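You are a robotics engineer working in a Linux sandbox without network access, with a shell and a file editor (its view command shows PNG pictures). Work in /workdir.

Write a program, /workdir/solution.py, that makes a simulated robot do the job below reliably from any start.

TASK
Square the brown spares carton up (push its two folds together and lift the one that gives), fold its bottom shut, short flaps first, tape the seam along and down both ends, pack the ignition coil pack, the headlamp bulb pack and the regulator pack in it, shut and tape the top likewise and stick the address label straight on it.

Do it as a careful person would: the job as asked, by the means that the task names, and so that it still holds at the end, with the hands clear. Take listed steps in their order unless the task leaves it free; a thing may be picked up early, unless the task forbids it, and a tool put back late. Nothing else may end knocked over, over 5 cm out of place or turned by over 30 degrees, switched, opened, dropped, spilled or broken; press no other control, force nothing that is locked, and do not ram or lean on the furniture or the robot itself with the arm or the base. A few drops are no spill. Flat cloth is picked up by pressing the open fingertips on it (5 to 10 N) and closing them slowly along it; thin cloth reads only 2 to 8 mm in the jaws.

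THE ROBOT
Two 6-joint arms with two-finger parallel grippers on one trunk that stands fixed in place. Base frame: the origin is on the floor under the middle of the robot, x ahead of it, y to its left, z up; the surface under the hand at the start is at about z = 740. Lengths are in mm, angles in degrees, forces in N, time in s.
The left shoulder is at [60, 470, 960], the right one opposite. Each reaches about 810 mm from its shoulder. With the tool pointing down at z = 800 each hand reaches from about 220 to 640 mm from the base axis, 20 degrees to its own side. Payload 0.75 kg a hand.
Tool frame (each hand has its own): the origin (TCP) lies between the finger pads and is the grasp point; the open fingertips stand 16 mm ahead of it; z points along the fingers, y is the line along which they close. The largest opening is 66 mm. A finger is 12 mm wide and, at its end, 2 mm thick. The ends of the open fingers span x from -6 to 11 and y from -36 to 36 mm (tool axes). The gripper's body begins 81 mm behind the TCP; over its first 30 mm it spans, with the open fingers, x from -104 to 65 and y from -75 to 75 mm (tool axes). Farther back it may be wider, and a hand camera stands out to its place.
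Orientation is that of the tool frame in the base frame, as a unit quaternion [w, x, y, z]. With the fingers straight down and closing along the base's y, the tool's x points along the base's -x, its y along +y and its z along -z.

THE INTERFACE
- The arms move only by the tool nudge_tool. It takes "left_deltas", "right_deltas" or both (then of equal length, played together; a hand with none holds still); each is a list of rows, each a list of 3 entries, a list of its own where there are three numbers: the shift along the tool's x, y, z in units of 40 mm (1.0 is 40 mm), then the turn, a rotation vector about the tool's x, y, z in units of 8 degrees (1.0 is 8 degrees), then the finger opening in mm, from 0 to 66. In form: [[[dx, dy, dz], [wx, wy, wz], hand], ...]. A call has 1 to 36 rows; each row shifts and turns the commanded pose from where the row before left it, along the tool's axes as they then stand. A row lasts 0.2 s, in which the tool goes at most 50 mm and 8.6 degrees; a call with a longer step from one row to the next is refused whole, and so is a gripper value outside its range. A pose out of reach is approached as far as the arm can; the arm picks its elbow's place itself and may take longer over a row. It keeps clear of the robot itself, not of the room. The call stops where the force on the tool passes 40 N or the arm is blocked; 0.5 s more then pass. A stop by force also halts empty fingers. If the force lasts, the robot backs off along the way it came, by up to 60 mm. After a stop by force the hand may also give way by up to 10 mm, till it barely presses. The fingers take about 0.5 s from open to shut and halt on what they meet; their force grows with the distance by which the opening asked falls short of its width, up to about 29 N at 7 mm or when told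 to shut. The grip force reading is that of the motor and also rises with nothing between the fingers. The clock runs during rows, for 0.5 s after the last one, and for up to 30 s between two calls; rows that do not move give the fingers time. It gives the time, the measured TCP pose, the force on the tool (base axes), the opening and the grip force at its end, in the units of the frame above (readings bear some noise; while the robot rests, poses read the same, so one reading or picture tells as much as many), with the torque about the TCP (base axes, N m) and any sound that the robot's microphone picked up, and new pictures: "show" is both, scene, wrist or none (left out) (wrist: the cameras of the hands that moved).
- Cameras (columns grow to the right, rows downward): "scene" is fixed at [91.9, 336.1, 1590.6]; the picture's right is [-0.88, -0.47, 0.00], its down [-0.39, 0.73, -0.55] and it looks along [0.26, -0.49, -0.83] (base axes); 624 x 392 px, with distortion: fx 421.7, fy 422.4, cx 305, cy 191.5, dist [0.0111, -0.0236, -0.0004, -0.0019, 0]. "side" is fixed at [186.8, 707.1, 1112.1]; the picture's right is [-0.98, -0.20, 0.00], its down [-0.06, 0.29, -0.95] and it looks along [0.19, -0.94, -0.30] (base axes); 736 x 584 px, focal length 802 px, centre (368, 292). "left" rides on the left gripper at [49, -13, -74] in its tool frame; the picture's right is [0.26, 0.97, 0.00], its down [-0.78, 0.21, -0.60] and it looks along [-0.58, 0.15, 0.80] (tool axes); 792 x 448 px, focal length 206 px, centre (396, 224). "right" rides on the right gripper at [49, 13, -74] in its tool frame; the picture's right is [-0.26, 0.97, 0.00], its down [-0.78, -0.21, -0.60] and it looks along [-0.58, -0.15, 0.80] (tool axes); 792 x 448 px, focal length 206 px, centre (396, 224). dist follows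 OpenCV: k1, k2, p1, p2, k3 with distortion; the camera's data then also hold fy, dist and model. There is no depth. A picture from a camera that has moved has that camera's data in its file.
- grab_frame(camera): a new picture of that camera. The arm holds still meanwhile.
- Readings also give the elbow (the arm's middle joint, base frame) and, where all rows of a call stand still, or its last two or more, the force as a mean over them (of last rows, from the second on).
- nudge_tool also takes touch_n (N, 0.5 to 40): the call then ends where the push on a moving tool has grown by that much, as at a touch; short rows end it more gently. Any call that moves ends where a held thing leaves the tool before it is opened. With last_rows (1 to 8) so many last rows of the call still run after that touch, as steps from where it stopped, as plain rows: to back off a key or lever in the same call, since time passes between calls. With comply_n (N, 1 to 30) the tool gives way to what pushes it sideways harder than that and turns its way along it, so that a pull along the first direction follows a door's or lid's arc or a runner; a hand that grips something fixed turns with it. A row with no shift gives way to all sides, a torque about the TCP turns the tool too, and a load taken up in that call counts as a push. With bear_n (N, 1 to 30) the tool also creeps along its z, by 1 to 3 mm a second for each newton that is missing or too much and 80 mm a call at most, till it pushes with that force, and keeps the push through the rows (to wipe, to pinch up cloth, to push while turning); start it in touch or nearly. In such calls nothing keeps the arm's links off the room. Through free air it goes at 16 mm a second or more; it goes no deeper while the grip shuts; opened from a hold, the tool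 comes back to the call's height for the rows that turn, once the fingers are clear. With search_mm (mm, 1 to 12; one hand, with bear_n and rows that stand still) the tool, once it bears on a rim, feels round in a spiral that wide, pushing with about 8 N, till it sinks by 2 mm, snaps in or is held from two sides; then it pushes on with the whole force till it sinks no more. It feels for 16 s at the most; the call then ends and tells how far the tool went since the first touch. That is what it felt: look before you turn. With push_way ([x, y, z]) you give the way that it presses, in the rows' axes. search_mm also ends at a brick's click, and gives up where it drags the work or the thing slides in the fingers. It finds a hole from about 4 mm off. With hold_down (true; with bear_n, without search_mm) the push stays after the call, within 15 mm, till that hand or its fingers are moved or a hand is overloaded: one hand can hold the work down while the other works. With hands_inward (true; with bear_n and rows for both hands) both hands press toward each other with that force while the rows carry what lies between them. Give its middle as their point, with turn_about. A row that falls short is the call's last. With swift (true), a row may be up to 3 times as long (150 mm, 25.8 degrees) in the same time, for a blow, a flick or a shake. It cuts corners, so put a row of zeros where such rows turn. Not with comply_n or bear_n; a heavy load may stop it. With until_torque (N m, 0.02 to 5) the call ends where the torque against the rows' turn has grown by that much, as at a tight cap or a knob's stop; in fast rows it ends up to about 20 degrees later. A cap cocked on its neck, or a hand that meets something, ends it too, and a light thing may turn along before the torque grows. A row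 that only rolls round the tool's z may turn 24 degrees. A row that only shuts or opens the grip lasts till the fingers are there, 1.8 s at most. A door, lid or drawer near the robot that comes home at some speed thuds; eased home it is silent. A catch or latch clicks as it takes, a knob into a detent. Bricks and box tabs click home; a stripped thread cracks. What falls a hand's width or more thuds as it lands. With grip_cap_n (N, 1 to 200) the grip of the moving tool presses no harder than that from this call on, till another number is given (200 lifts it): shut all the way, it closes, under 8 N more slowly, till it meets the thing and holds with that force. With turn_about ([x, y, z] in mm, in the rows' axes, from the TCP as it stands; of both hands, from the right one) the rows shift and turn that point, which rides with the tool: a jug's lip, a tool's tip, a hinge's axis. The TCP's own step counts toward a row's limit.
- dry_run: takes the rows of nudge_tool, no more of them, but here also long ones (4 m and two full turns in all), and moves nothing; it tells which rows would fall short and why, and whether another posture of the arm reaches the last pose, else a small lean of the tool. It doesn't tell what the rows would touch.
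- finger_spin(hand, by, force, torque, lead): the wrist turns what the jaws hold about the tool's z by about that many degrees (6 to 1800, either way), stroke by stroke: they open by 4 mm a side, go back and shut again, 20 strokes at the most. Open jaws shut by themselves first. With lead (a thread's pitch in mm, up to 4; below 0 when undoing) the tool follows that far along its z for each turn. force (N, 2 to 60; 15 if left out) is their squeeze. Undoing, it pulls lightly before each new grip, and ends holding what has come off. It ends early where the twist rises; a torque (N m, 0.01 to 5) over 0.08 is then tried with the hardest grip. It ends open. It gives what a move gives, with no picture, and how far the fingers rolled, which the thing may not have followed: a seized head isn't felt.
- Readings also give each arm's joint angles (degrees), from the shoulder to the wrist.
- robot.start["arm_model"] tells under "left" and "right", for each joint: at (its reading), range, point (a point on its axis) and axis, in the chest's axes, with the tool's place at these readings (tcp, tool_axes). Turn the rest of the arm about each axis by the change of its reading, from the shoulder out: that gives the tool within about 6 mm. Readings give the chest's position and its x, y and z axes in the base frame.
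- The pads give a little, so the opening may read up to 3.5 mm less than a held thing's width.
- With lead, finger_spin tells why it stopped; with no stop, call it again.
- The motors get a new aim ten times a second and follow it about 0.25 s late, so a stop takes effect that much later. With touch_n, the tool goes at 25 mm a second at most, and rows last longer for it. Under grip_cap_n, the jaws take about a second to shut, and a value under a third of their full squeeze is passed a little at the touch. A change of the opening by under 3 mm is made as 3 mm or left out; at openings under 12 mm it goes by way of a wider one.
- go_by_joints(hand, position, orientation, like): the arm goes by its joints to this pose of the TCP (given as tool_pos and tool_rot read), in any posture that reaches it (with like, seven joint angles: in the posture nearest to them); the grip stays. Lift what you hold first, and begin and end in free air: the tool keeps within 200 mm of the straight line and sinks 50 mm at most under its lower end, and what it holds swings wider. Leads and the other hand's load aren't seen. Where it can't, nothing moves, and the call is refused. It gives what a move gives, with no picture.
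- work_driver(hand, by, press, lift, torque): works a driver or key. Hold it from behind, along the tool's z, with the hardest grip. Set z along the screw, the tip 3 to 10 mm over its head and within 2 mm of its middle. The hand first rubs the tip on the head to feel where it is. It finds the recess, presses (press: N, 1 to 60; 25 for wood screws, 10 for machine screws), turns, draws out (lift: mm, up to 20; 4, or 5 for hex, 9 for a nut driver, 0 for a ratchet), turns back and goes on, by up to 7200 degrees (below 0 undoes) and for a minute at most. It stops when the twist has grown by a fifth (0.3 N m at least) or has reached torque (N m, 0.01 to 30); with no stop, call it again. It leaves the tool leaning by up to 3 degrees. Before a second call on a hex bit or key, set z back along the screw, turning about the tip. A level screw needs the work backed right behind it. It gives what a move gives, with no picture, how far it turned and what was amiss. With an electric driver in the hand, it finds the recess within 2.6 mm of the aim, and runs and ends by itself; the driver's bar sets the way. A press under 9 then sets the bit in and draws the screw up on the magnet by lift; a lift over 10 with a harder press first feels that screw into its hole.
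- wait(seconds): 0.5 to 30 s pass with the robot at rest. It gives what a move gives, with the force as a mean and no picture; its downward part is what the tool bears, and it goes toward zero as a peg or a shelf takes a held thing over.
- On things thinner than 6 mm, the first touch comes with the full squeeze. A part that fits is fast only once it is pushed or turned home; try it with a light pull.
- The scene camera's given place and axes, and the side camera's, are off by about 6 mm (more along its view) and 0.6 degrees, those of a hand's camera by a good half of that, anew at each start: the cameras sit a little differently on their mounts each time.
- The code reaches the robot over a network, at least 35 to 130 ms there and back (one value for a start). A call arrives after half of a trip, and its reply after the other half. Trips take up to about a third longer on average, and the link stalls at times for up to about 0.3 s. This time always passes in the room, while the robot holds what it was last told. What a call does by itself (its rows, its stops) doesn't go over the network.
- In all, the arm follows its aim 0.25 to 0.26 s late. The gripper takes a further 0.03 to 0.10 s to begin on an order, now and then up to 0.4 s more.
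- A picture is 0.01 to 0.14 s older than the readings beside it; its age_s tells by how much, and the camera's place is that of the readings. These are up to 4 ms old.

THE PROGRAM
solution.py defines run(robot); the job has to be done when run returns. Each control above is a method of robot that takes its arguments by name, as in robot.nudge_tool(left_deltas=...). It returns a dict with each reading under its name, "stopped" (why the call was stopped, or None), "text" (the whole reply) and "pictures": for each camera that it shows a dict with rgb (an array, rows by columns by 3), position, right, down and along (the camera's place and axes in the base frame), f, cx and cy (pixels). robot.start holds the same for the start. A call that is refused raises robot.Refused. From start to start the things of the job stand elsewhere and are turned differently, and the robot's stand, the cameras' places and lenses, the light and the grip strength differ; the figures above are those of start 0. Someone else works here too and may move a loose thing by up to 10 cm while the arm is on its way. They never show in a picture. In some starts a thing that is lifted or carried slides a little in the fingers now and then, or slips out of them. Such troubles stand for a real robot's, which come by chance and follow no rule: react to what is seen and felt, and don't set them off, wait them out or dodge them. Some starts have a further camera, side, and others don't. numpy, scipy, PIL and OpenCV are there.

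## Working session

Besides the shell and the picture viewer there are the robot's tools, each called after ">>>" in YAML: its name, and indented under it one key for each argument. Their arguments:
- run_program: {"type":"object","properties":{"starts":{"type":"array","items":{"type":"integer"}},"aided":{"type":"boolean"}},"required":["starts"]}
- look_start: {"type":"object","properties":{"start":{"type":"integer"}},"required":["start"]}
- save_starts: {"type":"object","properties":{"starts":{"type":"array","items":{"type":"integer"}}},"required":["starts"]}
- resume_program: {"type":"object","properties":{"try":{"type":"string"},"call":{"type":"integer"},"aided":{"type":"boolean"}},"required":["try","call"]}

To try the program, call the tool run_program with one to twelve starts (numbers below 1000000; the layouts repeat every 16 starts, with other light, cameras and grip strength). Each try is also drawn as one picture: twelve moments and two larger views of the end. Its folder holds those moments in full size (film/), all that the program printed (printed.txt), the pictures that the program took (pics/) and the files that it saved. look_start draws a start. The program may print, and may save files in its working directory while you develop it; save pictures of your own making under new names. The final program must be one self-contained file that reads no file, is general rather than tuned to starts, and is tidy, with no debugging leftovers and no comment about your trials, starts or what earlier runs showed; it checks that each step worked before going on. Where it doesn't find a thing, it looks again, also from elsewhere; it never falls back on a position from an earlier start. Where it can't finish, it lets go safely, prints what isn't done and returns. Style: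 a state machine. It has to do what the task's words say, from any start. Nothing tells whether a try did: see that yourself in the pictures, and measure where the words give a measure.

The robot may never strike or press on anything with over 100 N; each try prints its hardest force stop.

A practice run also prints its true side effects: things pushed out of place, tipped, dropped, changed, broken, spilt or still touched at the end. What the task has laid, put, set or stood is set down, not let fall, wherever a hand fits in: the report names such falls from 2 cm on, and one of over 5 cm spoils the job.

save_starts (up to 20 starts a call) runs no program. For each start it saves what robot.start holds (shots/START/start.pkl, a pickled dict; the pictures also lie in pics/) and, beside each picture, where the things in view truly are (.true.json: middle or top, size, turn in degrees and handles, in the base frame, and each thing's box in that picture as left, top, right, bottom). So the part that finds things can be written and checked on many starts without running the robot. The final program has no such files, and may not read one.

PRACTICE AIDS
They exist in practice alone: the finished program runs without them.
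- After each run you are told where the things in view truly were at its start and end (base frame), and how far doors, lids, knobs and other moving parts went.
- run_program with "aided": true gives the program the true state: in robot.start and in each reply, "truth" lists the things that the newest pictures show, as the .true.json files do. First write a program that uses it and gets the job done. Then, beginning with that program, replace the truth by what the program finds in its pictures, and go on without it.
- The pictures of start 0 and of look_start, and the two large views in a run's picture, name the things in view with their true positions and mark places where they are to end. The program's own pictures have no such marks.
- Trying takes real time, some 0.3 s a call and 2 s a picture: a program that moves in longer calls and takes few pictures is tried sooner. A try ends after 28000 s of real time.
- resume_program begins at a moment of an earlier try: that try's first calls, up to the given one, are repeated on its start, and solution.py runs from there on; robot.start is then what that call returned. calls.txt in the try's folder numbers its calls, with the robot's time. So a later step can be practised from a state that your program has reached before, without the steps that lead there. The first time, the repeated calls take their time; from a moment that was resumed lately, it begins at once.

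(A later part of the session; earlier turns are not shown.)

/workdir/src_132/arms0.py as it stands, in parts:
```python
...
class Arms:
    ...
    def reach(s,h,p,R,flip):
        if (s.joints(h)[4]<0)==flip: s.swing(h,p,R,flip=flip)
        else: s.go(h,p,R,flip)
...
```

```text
truly, at the end (base frame, mm): brown spares carton middle [320.0, -240.0, 792.0], turned 132.0 degrees; ignition coil pack middle [362.0, -159.0, 767.0], turned 133.0 degrees; brown spares carton inside top [377.0, -188.0, 748.0], turned 132.0 degrees; headlamp bulb pack middle [401.0, -190.0, 768.0], turned -137.0 degrees; regulator pack middle [390.0, -170.0, 808.0], turned 45.0 degrees; address label middle [402.0, -161.0, 845.0], turned -138.0 degrees; brown spares carton front top flap middle [348.0, -214.0, 843.0], turned to 90.3 degrees (shut 90.0, open 0.0); brown spares carton left top flap middle [423.0, -242.0, 835.0], turned to 95.5 degrees (shut 90.0, open 0.0); red tape gun middle [469.0, -530.0, 769.0], turned 7.0 degrees; brown spares carton left wall middle [450.0, -269.0, 792.0], turned to 87.4 degrees (shut 90.0, open 0.0); brown spares carton back top flap middle [401.0, -157.0, 843.0], turned to 90.3 degrees (shut 90.0, open 0.0); brown spares carton right top flap middle [327.0, -130.0, 838.0], turned to 91.5 degrees (shut 90.0, open 0.0); brown spares carton front bottom flap middle [348.0, -214.0, 742.0], turned to 90.0 degrees (shut 90.0, open 0.0); brown spares carton left bottom flap middle [423.0, -242.0, 745.0], turned to 89.7 degrees (shut 90.0, open 0.0)
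truly, parts that move: brown spares carton front bottom flap turns from 90 (shut) to 0 (open) degrees: 0 at the start, 0 to 90.4 on the way, 90 at the end; brown spares carton left bottom flap turns from 90 (shut) to 0 (open) degrees: 0 at the start, 0 to 172 on the way, 89.7 at the end; brown spares carton back bottom flap turns from 90 (shut) to 0 (open) degrees: 0 at the start, -8.8 to 90.4 on the way, 90 at the end; brown spares carton left wall turns from 90 (shut) to 0 (open) degrees: 2 at the start, 2 to 135 on the way, 87.4 at the end; brown spares carton back wall turns from 90 (shut) to 0 (open) degrees: 178 at the start, 45 to 178 on the way, 92.6 at the end; brown spares carton left top flap turns from 90 (shut) to 0 (open) degrees: 0 at the start, 0 to 172 on the way, 95.5 at the end; brown spares carton front top flap turns from 90 (shut) to 0 (open) degrees: 0 at the start, -0.5 to 90.5 on the way, 90.3 at the end; brown spares carton back top flap turns from 90 (shut) to 0 (open) degrees: 0 at the start, -3.7 to 90.4 on the way, 90.3 at the end
The job is done.

start 74: the program ran to its end; ended at 894 s after 474 calls; force stops 0; side effects: none; picture: runs/133_start74/film.png
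truly, at the start (base frame, mm): brown spares carton middle [472.0, -208.0, 742.0], turned -94.0 degrees; ignition coil pack middle [372.0, 110.0, 770.0], turned -75.0 degrees; brown spares carton inside top [428.0, -205.0, 818.0], turned -94.0 degrees; headlamp bulb pack middle [356.0, -6.0, 771.0], turned -75.0 degrees; regulator pack middle [443.0, 17.0, 767.0], turned -75.0 degrees; address label middle [567.0, 110.0, 815.0], turned -80.0 degrees; small goods board middle [389.0, 44.0, 744.0], turned -75.0 degrees; brown spares carton back wall middle [463.0, -358.0, 751.0], turned to 178.0 degrees (shut 90.0, open 0.0); brown spares carton back bottom flap middle [374.0, -352.0, 751.0], turned to 0.0 degrees (shut 90.0, open 0.0); brown spares carton back top flap middle [551.0, -364.0, 751.0], turned to 0.0 degrees (shut 90.0, open 0.0); red tape gun middle [489.0, -569.0, 769.0], turned 11.0 degrees; brown spares carton front bottom flap middle [384.0, -202.0, 742.0], turned to 0.0 degrees (shut 90.0, open 0.0); brown spares carton front top flap middle [561.0, -214.0, 742.0], turned to 0.0 degrees (shut 90.0, open 0.0); brown spares carton left wall middle [475.0, -173.0, 748.0], turned to 2.0 degrees (shut 90.0, open 0.0); brown spares carton left bottom flap middle [390.0, -168.0, 748.0], turned to 0.0 degrees (shut 90.0, open 0.0); label feeder middle [593.0, 115.0, 777.0], turned -80.0 degrees
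truly, at the end (base frame, mm): brown spares carton middle [304.0, -272.0, 792.0], turned 130.0 degrees; ignition coil pack middle [352.0, -192.0, 767.0], turned -49.0 degrees; brown spares carton inside top [363.0, -223.0, 748.0], turned 130.0 degrees; headlamp bulb pack middle [394.0, -224.0, 768.0], turned 41.0 degrees; regulator pack middle [378.0, -208.0, 807.0], turned -138.0 degrees; address label middle [389.0, -200.0, 845.0], turned -140.0 degrees; brown spares carton front top flap middle [333.0, -248.0, 843.0], turned to 90.3 degrees (shut 90.0, open 0.0); brown spares carton left top flap middle [407.0, -279.0, 836.0], turned to 94.9 degrees (shut 90.0, open 0.0); brown spares carton left wall middle [432.0, -307.0, 792.0], turned to 87.4 degrees (shut 90.0, open 0.0); brown spares carton back top flap middle [388.0, -194.0, 843.0], turned to 90.4 degrees (shut 90.0, open 0.0); brown spares carton right top flap middle [315.0, -163.0, 837.0], turned to 93.1 degrees (shut 90.0, open 0.0); brown spares carton front bottom flap middle [333.0, -248.0, 742.0], turned to 90.0 degrees (shut 90.0, open 0.0); brown spares carton left bottom flap middle [407.0, -279.0, 745.0], turned to 89.7 degrees (shut 90.0, open 0.0); red tape gun middle [495.0, -569.0, 769.0], turned 11.0 degrees; brown spares carton right wall middle [289.0, -135.0, 792.0], turned to 87.4 degrees (shut 90.0, open 0.0); brown spares carton back wall middle [418.0, -169.0, 792.0], turned to 92.6 degrees (shut 90.0, open 0.0)
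truly, parts that move: brown spares carton back wall turns from 90 (shut) to 0 (open) degrees: 178 at the start, 45 to 178 on the way, 92.6 at the end; brown spares carton back bottom flap turns from 90 (shut) to 0 (open) degrees: 0 at the start, -8.4 to 90.4 on the way, 90 at the end; brown spares carton back top flap turns from 90 (shut) to 0 (open) degrees: 0 at the start, -3.3 to 90.4 on the way, 90.4 at the end; brown spares carton front bottom flap turns from 90 (shut) to 0 (open) degrees: 0 at the start, 0 to 90.4 on the way, 90 at the end; brown spares carton front top flap turns from 90 (shut) to 0 (open) degrees: 0 at the start, -1.5 to 90.5 on the way, 90.3 at the end; brown spares carton left wall turns from 90 (shut) to 0 (open) degrees: 2 at the start, 2 to 135 on the way, 87.4 at the end; brown spares carton left bottom flap turns from 90 (shut) to 0 (open) degrees: 0 at the start, 0 to 172 on the way, 89.7 at the end; brown spares carton left top flap turns from 90 (shut) to 0 (open) degrees: 0 at the start, 0 to 172 on the way, 94.9 at the end
crease_short: what was held has left the fingers
The job is done.

start 75: the program ran to its end; ended at 326 s after 155 calls; force stops 0; side effects: none; picture: runs/133_start75/film.png
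truly, at the start (base frame, mm): brown spares carton middle [376.0, -180.0, 742.0], turned -99.0 degrees; ignition coil pack middle [337.0, 222.0, 770.0], turned -93.0 degrees; brown spares carton inside top [332.0, -173.0, 818.0], turned -99.0 degrees; headlamp bulb pack middle [286.0, 117.0, 771.0], turned -93.0 degrees; regulator pack middle [375.0, 112.0, 767.0], turned -93.0 degrees; address label middle [533.0, 99.0, 815.0], turned -84.0 degrees; brown spares carton back wall middle [352.0, -328.0, 751.0], turned to 178.0 degrees (shut 90.0, open 0.0); small goods board middle [333.0, 154.0, 744.0], turned -93.0 degrees; brown spares carton left wall middle [381.0, -145.0, 748.0], turned to 2.0 degrees (shut 90.0, open 0.0); brown spares carton back top flap middle [440.0, -342.0, 751.0], turned to 0.0 degrees (shut 90.0, open 0.0); brown spares carton front top flap middle [464.0, -194.0, 742.0], turned to 0.0 degrees (shut 90.0, open 0.0); brown spares carton back bottom flap middle [265.0, -314.0, 751.0], turned to 0.0 degrees (shut 90.0, open 0.0); brown spares carton left top flap middle [465.0, -158.0, 748.0], turned to 0.0 degrees (shut 90.0, open 0.0); brown spares carton front bottom flap middle [288.0, -166.0, 742.0], turned to 0.0 degrees (shut 90.0, open 0.0); brown spares carton left bottom flap middle [298.0, -132.0, 748.0], turned to 0.0 degrees (shut 90.0, open 0.0); label feeder middle [559.0, 102.0, 777.0], turned -84.0 degrees
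truly, at the end (base frame, mm): brown spares carton middle [397.0, -209.0, 866.0], turned -75.0 degrees; ignition coil pack middle [337.0, 222.0, 770.0], turned -93.0 degrees; brown spares carton inside top [471.0, -189.0, 911.0], turned -75.0 degrees; headlamp bulb pack middle [286.0, 117.0, 771.0], turned -93.0 degrees; regulator pack middle [375.0, 112.0, 767.0], turned -93.0 degrees; address label middle [533.0, 99.0, 815.0], turned -84.0 degrees; brown spares carton right bottom flap middle [500.0, -299.0, 951.0], turned to 2.4 degrees (shut 90.0, open 0.0); brown spares carton back bottom flap middle [554.0, -173.0, 955.0], turned to -11.6 degrees (shut 90.0, open 0.0); brown spares carton front bottom flap middle [396.0, -209.0, 955.0], turned to -1.2 degrees (shut 90.0, open 0.0); brown spares carton right wall middle [501.0, -300.0, 866.0], turned to 87.7 degrees (shut 90.0, open 0.0); brown spares carton back wall middle [547.0, -175.0, 866.0], turned to 92.3 degrees (shut 90.0, open 0.0); brown spares carton left bottom flap middle [443.0, -85.0, 951.0], turned to 1.4 degrees (shut 90.0, open 0.0); brown spares carton left wall middle [443.0, -84.0, 866.0], turned to 87.7 degrees (shut 90.0, open 0.0); brown spares carton right top flap middle [500.0, -300.0, 782.0], turned to -0.0 degrees (shut 90.0, open 0.0); brown spares carton back top flap middle [546.0, -176.0, 778.0], turned to 1.6 degrees (shut 90.0, open 0.0); brown spares carton front top flap middle [397.0, -209.0, 778.0], turned to 0.5 degrees (shut 90.0, open 0.0)
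truly, parts that move: brown spares carton back wall turns from 90 (shut) to 0 (open) degrees: 178 at the start, 45 to 178 on the way, 92.3 at the end; brown spares carton left wall turns from 90 (shut) to 0 (open) degrees: 2 at the start, 2 to 135 on the way, 87.7 at the end; brown spares carton back top flap turns from 90 (shut) to 0 (open) degrees: 0 at the start, 0 to 2.4 on the way, 1.6 at the end; brown spares carton front top flap turns from 90 (shut) to 0 (open) degrees: 0 at the start, -0.2 to 1.4 on the way, 0.5 at the end; brown spares carton back bottom flap turns from 90 (shut) to 0 (open) degrees: 0 at the start, -22.8 to 0 on the way, -11.6 at the end; brown spares carton left top flap turns from 90 (shut) to 0 (open) degrees: 0 at the start, 0 to 0 on the way, 0 at the end; brown spares carton front bottom flap turns from 90 (shut) to 0 (open) degrees: 0 at the start, -9.8 to 0 on the way, -1.2 at the end; brown spares carton left bottom flap turns from 90 (shut) to 0 (open) degrees: 0 at the start, 0 to 9.2 on the way, 1.4 at the end
short_flaps: the short flaps were missed
short_flaps: the right hand cannot reach [ 524. -243. 1036.]
short_flaps: the carton slid away from a short flap
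spread: the right hand cannot reach [ 553. -172. 1052.]
recover: the right hand cannot reach [ 515. -262. 1063.]
recover: the right hand cannot reach [ 514. -262. 1065.]
recover: the right hand cannot reach [ 515. -261. 1061.]
recover: the right hand cannot reach [ 515. -261. 1058.]
recover: the right hand cannot reach [ 516. -260. 1059.]
recover: the right hand cannot reach [ 516. -260. 1056.]
recover: the right hand cannot reach [ 516. -259. 1054.]
recover: the right hand cannot reach [ 516. -259. 1054.]
Not done: folding the bottom, taping the bottom, packing, folding the top, taping the top, sticking the label on straight

start 76: the program ran to its end; ended at 965 s after 478 calls; force stops 0; side effects: none; picture: runs/133_start76/film.png
truly, at the start (base frame, mm): brown spares carton middle [426.0, -217.0, 742.0], turned -80.0 degrees; ignition coil pack middle [378.0, 177.0, 770.0], turned -87.0 degrees; brown spares carton inside top [382.0, -225.0, 818.0], turned -80.0 degrees; headlamp bulb pack middle [340.0, 66.0, 771.0], turned -87.0 degrees; regulator pack middle [430.0, 72.0, 767.0], turned -87.0 degrees; address label middle [552.0, 95.0, 815.0], turned -76.0 degrees; small goods board middle [382.0, 109.0, 744.0], turned -87.0 degrees; brown spares carton back bottom flap middle [365.0, -380.0, 751.0], turned to 0.0 degrees (shut 90.0, open 0.0); brown spares carton front bottom flap middle [338.0, -233.0, 742.0], turned to 0.0 degrees (shut 90.0, open 0.0); brown spares carton back wall middle [453.0, -364.0, 751.0], turned to 178.0 degrees (shut 90.0, open 0.0); brown spares carton left bottom flap middle [336.0, -198.0, 748.0], turned to 0.0 degrees (shut 90.0, open 0.0); brown spares carton left wall middle [419.0, -182.0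, 748.0], turned to 2.0 degrees (shut 90.0, open 0.0); brown spares carton back top flap middle [540.0, -348.0, 751.0], turned to 0.0 degrees (shut 90.0, open 0.0); brown spares carton front top flap middle [513.0, -201.0, 742.0], turned to 0.0 degrees (shut 90.0, open 0.0); brown spares carton left top flap middle [503.0, -167.0, 748.0], turned to 0.0 degrees (shut 90.0, open 0.0); label feeder middle [577.0, 101.0, 777.0], turned -76.0 degrees
truly, at the end (base frame, mm): brown spares carton middle [325.0, -241.0, 792.0], turned 135.0 degrees; ignition coil pack middle [361.0, -163.0, 767.0], turned 136.0 degrees; brown spares carton inside top [379.0, -187.0, 748.0], turned 135.0 degrees; headlamp bulb pack middle [410.0, -185.0, 768.0], turned -135.0 degrees; regulator pack middle [392.0, -168.0, 808.0], turned 48.0 degrees; address label middle [405.0, -160.0, 845.0], turned -135.0 degrees; brown spares carton front top flap middle [352.0, -214.0, 843.0], turned to 90.3 degrees (shut 90.0, open 0.0); brown spares carton left top flap middle [429.0, -238.0, 837.0], turned to 94.0 degrees (shut 90.0, open 0.0); brown spares carton left wall middle [457.0, -264.0, 792.0], turned to 87.5 degrees (shut 90.0, open 0.0); brown spares carton back top flap middle [402.0, -155.0, 843.0], turned to 90.4 degrees (shut 90.0, open 0.0); brown spares carton right top flap middle [326.0, -132.0, 836.0], turned to 94.9 degrees (shut 90.0, open 0.0); red tape gun middle [493.0, -636.0, 769.0], turned 19.0 degrees; brown spares carton front bottom flap middle [352.0, -214.0, 742.0], turned to 90.0 degrees (shut 90.0, open 0.0); brown spares carton left bottom flap middle [428.0, -238.0, 745.0], turned to 89.7 degrees (shut 90.0, open 0.0); brown spares carton right wall middle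 [298.0, -106.0, 792.0], turned to 87.5 degrees (shut 90.0, open 0.0)
truly, parts that move: brown spares carton back bottom flap turns from 90 (shut) to 0 (open) degrees: 0 at the start, -9.4 to 90.4 on the way, 90 at the end; brown spares carton front bottom flap turns from 90 (shut) to 0 (open) degrees: 0 at the start, 0 to 90.5 on the way, 90 at the end; brown spares carton back wall turns from 90 (shut) to 0 (open) degrees: 178 at the start, 45 to 178 on the way, 92.5 at the end; brown spares carton left bottom flap turns from 90 (shut) to 0 (open) degrees: 0 at the start, 0 to 172 on the way, 89.7 at the end; brown spares carton left wall turns from 90 (shut) to 0 (open) degrees: 2 at the start, 2 to 135 on the way, 87.5 at the end; brown spares carton back top flap turns from 90 (shut) to 0 (open) degrees: 0 at the start, -2.3 to 90.4 on the way, 90.4 at the end; brown spares carton front top flap turns from 90 (shut) to 0 (open) degrees: 0 at the start, -0.5 to 90.4 on the way, 90.3 at the end; brown spares carton left top flap turns from 90 (shut) to 0 (open) degrees: 0 at the start, 0 to 172 on the way, 94 at the end
long_flaps: a long flap is not folded
The job is done.

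start 77: the program ran to its end; ended at 511 s after 259 calls; force stops 0; side effects: none; picture: runs/133_start77/film.png
truly, at the start (base frame, mm): brown spares carton middle [468.0, -155.0, 742.0], turned -80.0 degrees; ignition coil pack middle [391.0, 176.0, 770.0], turned -100.0 degrees; brown spares carton inside top [424.0, -163.0, 818.0], turned -80.0 degrees; headlamp bulb pack middle [328.0, 77.0, 771.0], turned -100.0 degrees; regulator pack middle [417.0, 62.0, 767.0], turned -100.0 degrees; address label middle [570.0, 112.0, 815.0], turned -116.0 degrees; brown spares carton left bottom flap middle [378.0, -135.0, 748.0], turned to 0.0 degrees (shut 90.0, open 0.0); brown spares carton front bottom flap middle [380.0, -170.0, 742.0], turned to 0.0 degrees (shut 90.0, open 0.0); brown spares carton left wall middle [461.0, -120.0, 748.0], turned to 2.0 degrees (shut 90.0, open 0.0); small goods board middle [380.0, 109.0, 744.0], turned -100.0 degrees; brown spares carton back bottom flap middle [406.0, -318.0, 751.0], turned to 0.0 degrees (shut 90.0, open 0.0); brown spares carton left top flap middle [545.0, -106.0, 748.0], turned to 0.0 degrees (shut 90.0, open 0.0); brown spares carton back wall middle [494.0, -303.0, 751.0], turned to 178.0 degrees (shut 90.0, open 0.0); brown spares carton right bottom flap middle [416.0, -352.0, 744.0], turned to -0.0 degrees (shut 90.0, open 0.0); brown spares carton front top flap middle [555.0, -139.0, 742.0], turned to 0.0 degrees (shut 90.0, open 0.0); brown spares carton right wall middle [500.0, -337.0, 744.0], turned to 2.0 degrees (shut 90.0, open 0.0)
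truly, at the end (base frame, mm): brown spares carton middle [349.0, -225.0, 866.0], turned -62.0 degrees; ignition coil pack middle [391.0, 176.0, 770.0], turned -100.0 degrees; brown spares carton inside top [416.0, -189.0, 911.0], turned -62.0 degrees; headlamp bulb pack middle [328.0, 77.0, 771.0], turned -100.0 degrees; regulator pack middle [417.0, 62.0, 767.0], turned -100.0 degrees; address label middle [570.0, 112.0, 815.0], turned -116.0 degrees; brown spares carton back bottom flap middle [493.0, -157.0, 955.0], turned to -8.6 degrees (shut 90.0, open 0.0); brown spares carton left bottom flap middle [366.0, -94.0, 951.0], turned to 1.4 degrees (shut 90.0, open 0.0); brown spares carton right bottom flap middle [469.0, -288.0, 951.0], turned to 5.2 degrees (shut 90.0, open 0.0); brown spares carton back wall middle [488.0, -160.0, 866.0], turned to 93.0 degrees (shut 90.0, open 0.0); brown spares carton front bottom flap middle [348.0, -225.0, 955.0], turned to -1.2 degrees (shut 90.0, open 0.0); brown spares carton left wall middle [366.0, -94.0, 866.0], turned to 87.0 degrees (shut 90.0, open 0.0); brown spares carton right wall middle [471.0, -291.0, 866.0], turned to 87.0 degrees (shut 90.0, open 0.0); brown spares carton back top flap middle [487.0, -160.0, 778.0], turned to 1.4 degrees (shut 90.0, open 0.0); brown spares carton left top flap middle [366.0, -94.0, 782.0], turned to 0.0 degrees (shut 90.0, open 0.0); brown spares carton right top flap middle [470.0, -291.0, 782.0], turned to -0.0 degrees (shut 90.0, open 0.0)
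truly, parts that move: brown spares carton left bottom flap turns from 90 (shut) to 0 (open) degrees: 0 at the start, 0 to 11.6 on the way, 1.4 at the end; brown spares carton front bottom flap turns from 90 (shut) to 0 (open) degrees: 0 at the start, -8.8 to 0.6 on the way, -1.2 at the end; brown spares carton left wall turns from 90 (shut) to 0 (open) degrees: 2 at the start, 2 to 135 on the way, 87 at the end; brown spares carton back bottom flap turns from 90 (shut) to 0 (open) degrees: 0 at the start, -20.8 to 0 on the way, -8.6 at the end; brown spares carton left top flap turns from 90 (shut) to 0 (open) degrees: 0 at the start, 0 to 0 on the way, 0 at the end; brown spares carton back wall turns from 90 (shut) to 0 (open) degrees: 178 at the start, 45 to 178 on the way, 93 at the end; brown spares carton right bottom flap turns from 90 (shut) to 0 (open) degrees: -0 at the start, -0 to 15 on the way, 5.2 at the end; brown spares carton front top flap turns from 90 (shut) to 0 (open) degrees: 0 at the start, -0.3 to 0.8 on the way, 0.5 at the end
short_flaps: the carton slid away from a short flap
short_flaps: the right hand cannot reach [ 530. -254. 1036.]
short_flaps: the right hand cannot reach [ 527. -251. 1036.]
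spread: the right hand cannot reach [ 482. -150. 1042.]
spread: the right hand cannot reach [ 483. -152. 1042.]
spread: the right hand cannot reach [ 483. -151. 1042.]
spread: the right hand cannot reach [ 485. -153. 1042.]
spread: the right hand cannot reach [ 485. -151. 1042.]
spread: the right hand cannot reach [ 485. -151. 1052.]
spread: the right hand cannot reach [ 485. -151. 1052.]
recover: the right hand cannot reach [ 487. -148. 1028.]
recover: the right hand cannot reach [ 487. -147. 1031.]
recover: the right hand cannot reach [ 485. -147. 1033.]
recover: the left hand cannot reach [ 236.  175. 1382.]
recover: the left hand cannot reach [ 235.  175. 1382.]
recover: the left hand cannot reach [ 235.  173. 1382.]
recover: the left hand cannot reach [ 235.  172. 1381.]
recover: the left hand cannot reach [ 235.  172. 1381.]
Not done: folding the bottom, taping the bottom, packing, folding the top, taping the top, sticking the label on straight

start 78: the program ran to its end; ended at 911 s after 466 calls; force stops 0; side effects: none; picture: runs/133_start78/film.png
truly, at the start (base frame, mm): brown spares carton middle [458.0, -138.0, 742.0], turned -85.0 degrees; ignition coil pack middle [382.0, 248.0, 770.0], turned -90.0 degrees; brown spares carton inside top [414.0, -142.0, 818.0], turned -85.0 degrees; headlamp bulb pack middle [337.0, 140.0, 771.0], turned -90.0 degrees; regulator pack middle [427.0, 140.0, 767.0], turned -90.0 degrees; address label middle [571.0, 178.0, 815.0], turned -110.0 degrees; brown spares carton left bottom flap middle [370.0, -110.0, 748.0], turned to 0.0 degrees (shut 90.0, open 0.0); brown spares carton front bottom flap middle [370.0, -146.0, 742.0], turned to 0.0 degrees (shut 90.0, open 0.0); brown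 spares carton left wall middle [455.0, -103.0, 748.0], turned to 2.0 degrees (shut 90.0, open 0.0); brown spares carton back bottom flap middle [383.0, -295.0, 751.0], turned to 0.0 degrees (shut 90.0, open 0.0); brown spares carton back wall middle [472.0, -287.0, 751.0], turned to 178.0 degrees (shut 90.0, open 0.0); brown spares carton left top flap middle [540.0, -95.0, 748.0], turned to 0.0 degrees (shut 90.0, open 0.0); brown spares carton front top flap middle [547.0, -130.0, 742.0], turned to 0.0 degrees (shut 90.0, open 0.0); small goods board middle [382.0, 180.0, 744.0], turned -90.0 degrees; brown spares carton back top flap middle [560.0, -279.0, 751.0], turned to 0.0 degrees (shut 90.0, open 0.0); brown spares carton right top flap middle [559.0, -314.0, 744.0], turned to -0.0 degrees (shut 90.0, open 0.0)
truly, at the end (base frame, mm): brown spares carton middle [320.0, -241.0, 792.0], turned 131.0 degrees; ignition coil pack middle [365.0, -163.0, 767.0], turned 133.0 degrees; brown spares carton inside top [378.0, -190.0, 748.0], turned 131.0 degrees; headlamp bulb pack middle [409.0, -190.0, 768.0], turned 42.0 degrees; regulator pack middle [393.0, -172.0, 808.0], turned 45.0 degrees; address label middle [406.0, -164.0, 845.0], turned -138.0 degrees; brown spares carton right top flap middle [328.0, -132.0, 836.0], turned to 94.5 degrees (shut 90.0, open 0.0); brown spares carton front top flap middle [349.0, -216.0, 843.0], turned to 90.3 degrees (shut 90.0, open 0.0); brown spares carton back top flap middle [403.0, -160.0, 843.0], turned to 90.4 degrees (shut 90.0, open 0.0); brown spares carton right wall middle [302.0, -104.0, 792.0], turned to 87.4 degrees (shut 90.0, open 0.0); brown spares carton left top flap middle [423.0, -244.0, 837.0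], turned to 93.5 degrees (shut 90.0, open 0.0); red tape gun middle [476.0, -500.0, 769.0], turned 34.0 degrees; brown spares carton left wall middle [450.0, -272.0, 792.0], turned to 87.4 degrees (shut 90.0, open 0.0); brown spares carton back wall middle [431.0, -135.0, 792.0], turned to 92.6 degrees (shut 90.0, open 0.0); brown spares carton front bottom flap middle [349.0, -216.0, 742.0], turned to 90.0 degrees (shut 90.0, open 0.0); brown spares carton left bottom flap middle [423.0, -244.0, 745.0], turned to 89.7 degrees (shut 90.0, open 0.0)
truly, parts that move: brown spares carton left bottom flap turns from 90 (shut) to 0 (open) degrees: 0 at the start, 0 to 172 on the way, 89.7 at the end; brown spares carton front bottom flap turns from 90 (shut) to 0 (open) degrees: 0 at the start, 0 to 90.4 on the way, 90 at the end; brown spares carton left wall turns from 90 (shut) to 0 (open) degrees: 2 at the start, 2 to 135 on the way, 87.4 at the end; brown spares carton back bottom flap turns from 90 (shut) to 0 (open) degrees: 0 at the start, -7.8 to 90.4 on the way, 90 at the end; brown spares carton back wall turns from 90 (shut) to 0 (open) degrees: 178 at the start, 45 to 178 on the way, 92.6 at the end; brown spares carton left top flap turns from 90 (shut) to 0 (open) degrees: 0 at the start, 0 to 172 on the way, 93.5 at the end; brown spares carton front top flap turns from 90 (shut) to 0 (open) degrees: 0 at the start, -0.3 to 90.4 on the way, 90.3 at the end; brown spares carton back top flap turns from 90 (shut) to 0 (open) degrees: 0 at the start, -2.6 to 90.4 on the way, 90.4 at the end
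The job is done.

start 79: the program ran to its end; ended at 920 s after 466 calls; force stops 0; side effects: none; picture: runs/133_start79/film.png
truly, at the start (base frame, mm): brown spares carton middle [453.0, -147.0, 742.0], turned -97.0 degrees; ignition coil pack middle [428.0, 263.0, 770.0], turned -115.0 degrees; brown spares carton inside top [409.0, -141.0, 818.0], turned -97.0 degrees; headlamp bulb pack middle [341.0, 184.0, 771.0], turned -115.0 degrees; regulator pack middle [422.0, 146.0, 767.0], turned -115.0 degrees; address label middle [598.0, 151.0, 815.0], turned -108.0 degrees; brown spares carton left bottom flap middle [373.0, -102.0, 748.0], turned to 0.0 degrees (shut 90.0, open 0.0); brown spares carton front bottom flap middle [365.0, -136.0, 742.0], turned to 0.0 degrees (shut 90.0, open 0.0); small goods board middle [399.0, 201.0, 744.0], turned -115.0 degrees; brown spares carton left wall middle [457.0, -112.0, 748.0], turned to 2.0 degrees (shut 90.0, open 0.0); brown spares carton back bottom flap middle [347.0, -285.0, 751.0], turned to 0.0 degrees (shut 90.0, open 0.0); brown spares carton back wall middle [435.0, -295.0, 751.0], turned to 178.0 degrees (shut 90.0, open 0.0); brown spares carton left top flap middle [542.0, -122.0, 748.0], turned to 0.0 degrees (shut 90.0, open 0.0); brown spares carton front top flap middle [541.0, -157.0, 742.0], turned to 0.0 degrees (shut 90.0, open 0.0); label feeder middle [622.0, 143.0, 777.0], turned -108.0 degrees; brown spares carton back top flap middle [524.0, -306.0, 751.0], turned to 0.0 degrees (shut 90.0, open 0.0)
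truly, at the end (base frame, mm): brown spares carton middle [323.0, -247.0, 792.0], turned 132.0 degrees; ignition coil pack middle [360.0, -170.0, 767.0], turned 132.0 degrees; brown spares carton inside top [380.0, -196.0, 748.0], turned 132.0 degrees; headlamp bulb pack middle [407.0, -196.0, 768.0], turned -136.0 degrees; regulator pack middle [393.0, -178.0, 808.0], turned -136.0 degrees; address label middle [407.0, -168.0, 845.0], turned -139.0 degrees; brown spares carton front top flap middle [351.0, -221.0, 843.0], turned to 90.4 degrees (shut 90.0, open 0.0); brown spares carton left top flap middle [426.0, -249.0, 835.0], turned to 95.6 degrees (shut 90.0, open 0.0); red tape gun middle [453.0, -480.0, 769.0], turned -13.0 degrees; brown spares carton left wall middle [452.0, -277.0, 792.0], turned to 87.4 degrees (shut 90.0, open 0.0); brown spares carton back top flap middle [405.0, -165.0, 843.0], turned to 90.6 degrees (shut 90.0, open 0.0); brown spares carton right top flap middle [330.0, -136.0, 831.0], turned to 102.6 degrees (shut 90.0, open 0.0); brown spares carton front bottom flap middle [351.0, -221.0, 742.0], turned to 90.0 degrees (shut 90.0, open 0.0); brown spares carton left bottom flap middle [426.0, -249.0, 745.0], turned to 89.7 degrees (shut 90.0, open 0.0); small goods board middle [399.0, 201.0, 744.0], turned -115.0 degrees
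truly, parts that move: brown spares carton left bottom flap turns from 90 (shut) to 0 (open) degrees: 0 at the start, 0 to 172 on the way, 89.7 at the end; brown spares carton front bottom flap turns from 90 (shut) to 0 (open) degrees: 0 at the start, 0 to 90.4 on the way, 90 at the end; brown spares carton left wall turns from 90 (shut) to 0 (open) degrees: 2 at the start, 2 to 135 on the way, 87.4 at the end; brown spares carton back bottom flap turns from 90 (shut) to 0 (open) degrees: 0 at the start, -8 to 90.5 on the way, 90 at the end; brown spares carton back wall turns from 90 (shut) to 0 (open) degrees: 178 at the start, 45 to 178 on the way, 92.6 at the end; brown spares carton left top flap turns from 90 (shut) to 0 (open) degrees: 0 at the start, 0 to 172 on the way, 95.6 at the end; brown spares carton front top flap turns from 90 (shut) to 0 (open) degrees: 0 at the start, -1.5 to 90.5 on the way, 90.4 at the end; brown spares carton back top flap turns from 90 (shut) to 0 (open) degrees: 0 at the start, -3.5 to 90.7 on the way, 90.6 at the end
The job is done.
```

```bash
cd /workdir
for n in 71 75 77; do echo "== $n"; ls runs/133_start$n/pics | grep -v json | sed -n 14,60p | tr '\n' ' '; echo; sed -n 44,72p runs/133_start$n/calls.txt | awk '{printf "%s:%s:%s ",$1,$2,substr($4,1,1)}'; echo; done; ls runs/133_start71/film
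```

```text
== 71
023_left.png 024_right.png 027_scene.png 028_left.png 029_right.png 034_scene.png 035_left.png 037_scene.png 038_left.png 040_scene.png 041_left.png 043_scene.png 044_left.png 048_scene.png 049_left.png 050_right.png 053_scene.png 054_left.png 055_right.png 060_scene.png 061_left.png 063_scene.png 064_left.png 066_scene.png 067_left.png 069_scene.png 070_left.png 074_scene.png 075_left.png 076_right.png 078_scene.png 079_left.png 080_right.png 084_scene.png 085_left.png 089_scene.png 090_left.png 091_right.png 110_scene.png 111_left.png 112_right.png 125_scene.png 126_left.png 127_right.png 137_scene.png 138_left.png 139_right.png 
44:95.4:g 45:95.5:g 46:97.8:n 47:99.7:n 48:101.1:n 49:101.3:g 50:101.5:g 51:103.3:n 52:103.5:g 53:103.6:g 54:105.7:n 55:105.8:g 56:106.0:g 57:108.0:n 58:108.2:g 59:108.3:g 60:112.8:n 61:116.3:n 62:116.5:g 63:116.6:g 64:116.8:g 65:121.4:n 66:121.5:g 67:121.7:g 68:121.9:g 69:124.1:n 70:125.9:n 71:127.2:n 72:127.3:g 
== 75
022_left.png 023_right.png 026_scene.png 027_left.png 028_right.png 048_scene.png 049_left.png 050_right.png 064_scene.png 065_left.png 066_right.png 078_scene.png 079_left.png 080_right.png 082_scene.png 083_left.png 084_right.png 094_scene.png 095_left.png 096_right.png 106_scene.png 107_left.png 108_right.png 120_scene.png 121_left.png 122_right.png 132_scene.png 133_left.png 134_right.png 144_scene.png 145_left.png 146_right.png 155_scene.png 156_left.png 157_right.png 
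44:115.9:n 45:116.8:n 46:120.0:n 47:121.5:n 48:123.3:n 49:129.6:n 50:129.8:g 51:129.9:g 52:130.1:g 53:138.3:n 54:139.2:n 55:142.4:n 56:143.5:n 57:144.5:n 58:146.6:n 59:148.8:n 60:155.7:n 61:155.8:g 62:156.0:g 63:156.1:g 64:160.3:n 65:160.4:g 66:160.6:g 67:160.8:g 68:164.0:n 69:166.1:n 70:169.7:n 71:171.8:n 72:172.8:n 
== 77
022_left.png 023_right.png 026_scene.png 027_left.png 028_right.png 033_scene.png 034_left.png 036_scene.png 037_left.png 039_scene.png 040_left.png 042_scene.png 043_left.png 047_scene.png 048_left.png 049_right.png 069_scene.png 070_left.png 071_right.png 085_scene.png 086_left.png 087_right.png 097_scene.png 098_left.png 099_right.png 105_scene.png 106_left.png 107_right.png 117_scene.png 118_left.png 119_right.png 129_scene.png 130_left.png 131_right.png 140_scene.png 141_left.png 142_right.png 155_scene.png 156_left.png 157_right.png 167_scene.png 168_left.png 169_right.png 178_scene.png 179_left.png 180_right.png 189_scene.png 
44:103.7:n 45:105.2:n 46:106.6:n 47:107.7:n 48:109.9:n 49:113.5:n 50:119.8:n 51:121.4:n 52:126.2:n 53:130.4:n 54:135.7:n 55:140.5:n 56:140.6:g 57:140.7:g 58:140.8:g 59:143.1:n 60:143.9:n 61:145.9:n 62:148.9:n 63:153.6:n 64:154.4:n 65:157.6:n 66:158.6:n 67:160.4:n 68:166.7:n 69:166.8:g 70:166.9:g 71:167.0:g 72:175.8:n 
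00_0s.png
01_67s.png
02_101s.png
03_135s.png
04_231s.png
05_318s.png
06_379s.png
07_415s.png
08_473s.png
09_510s.png
10_561s.png
11_586s.png
```

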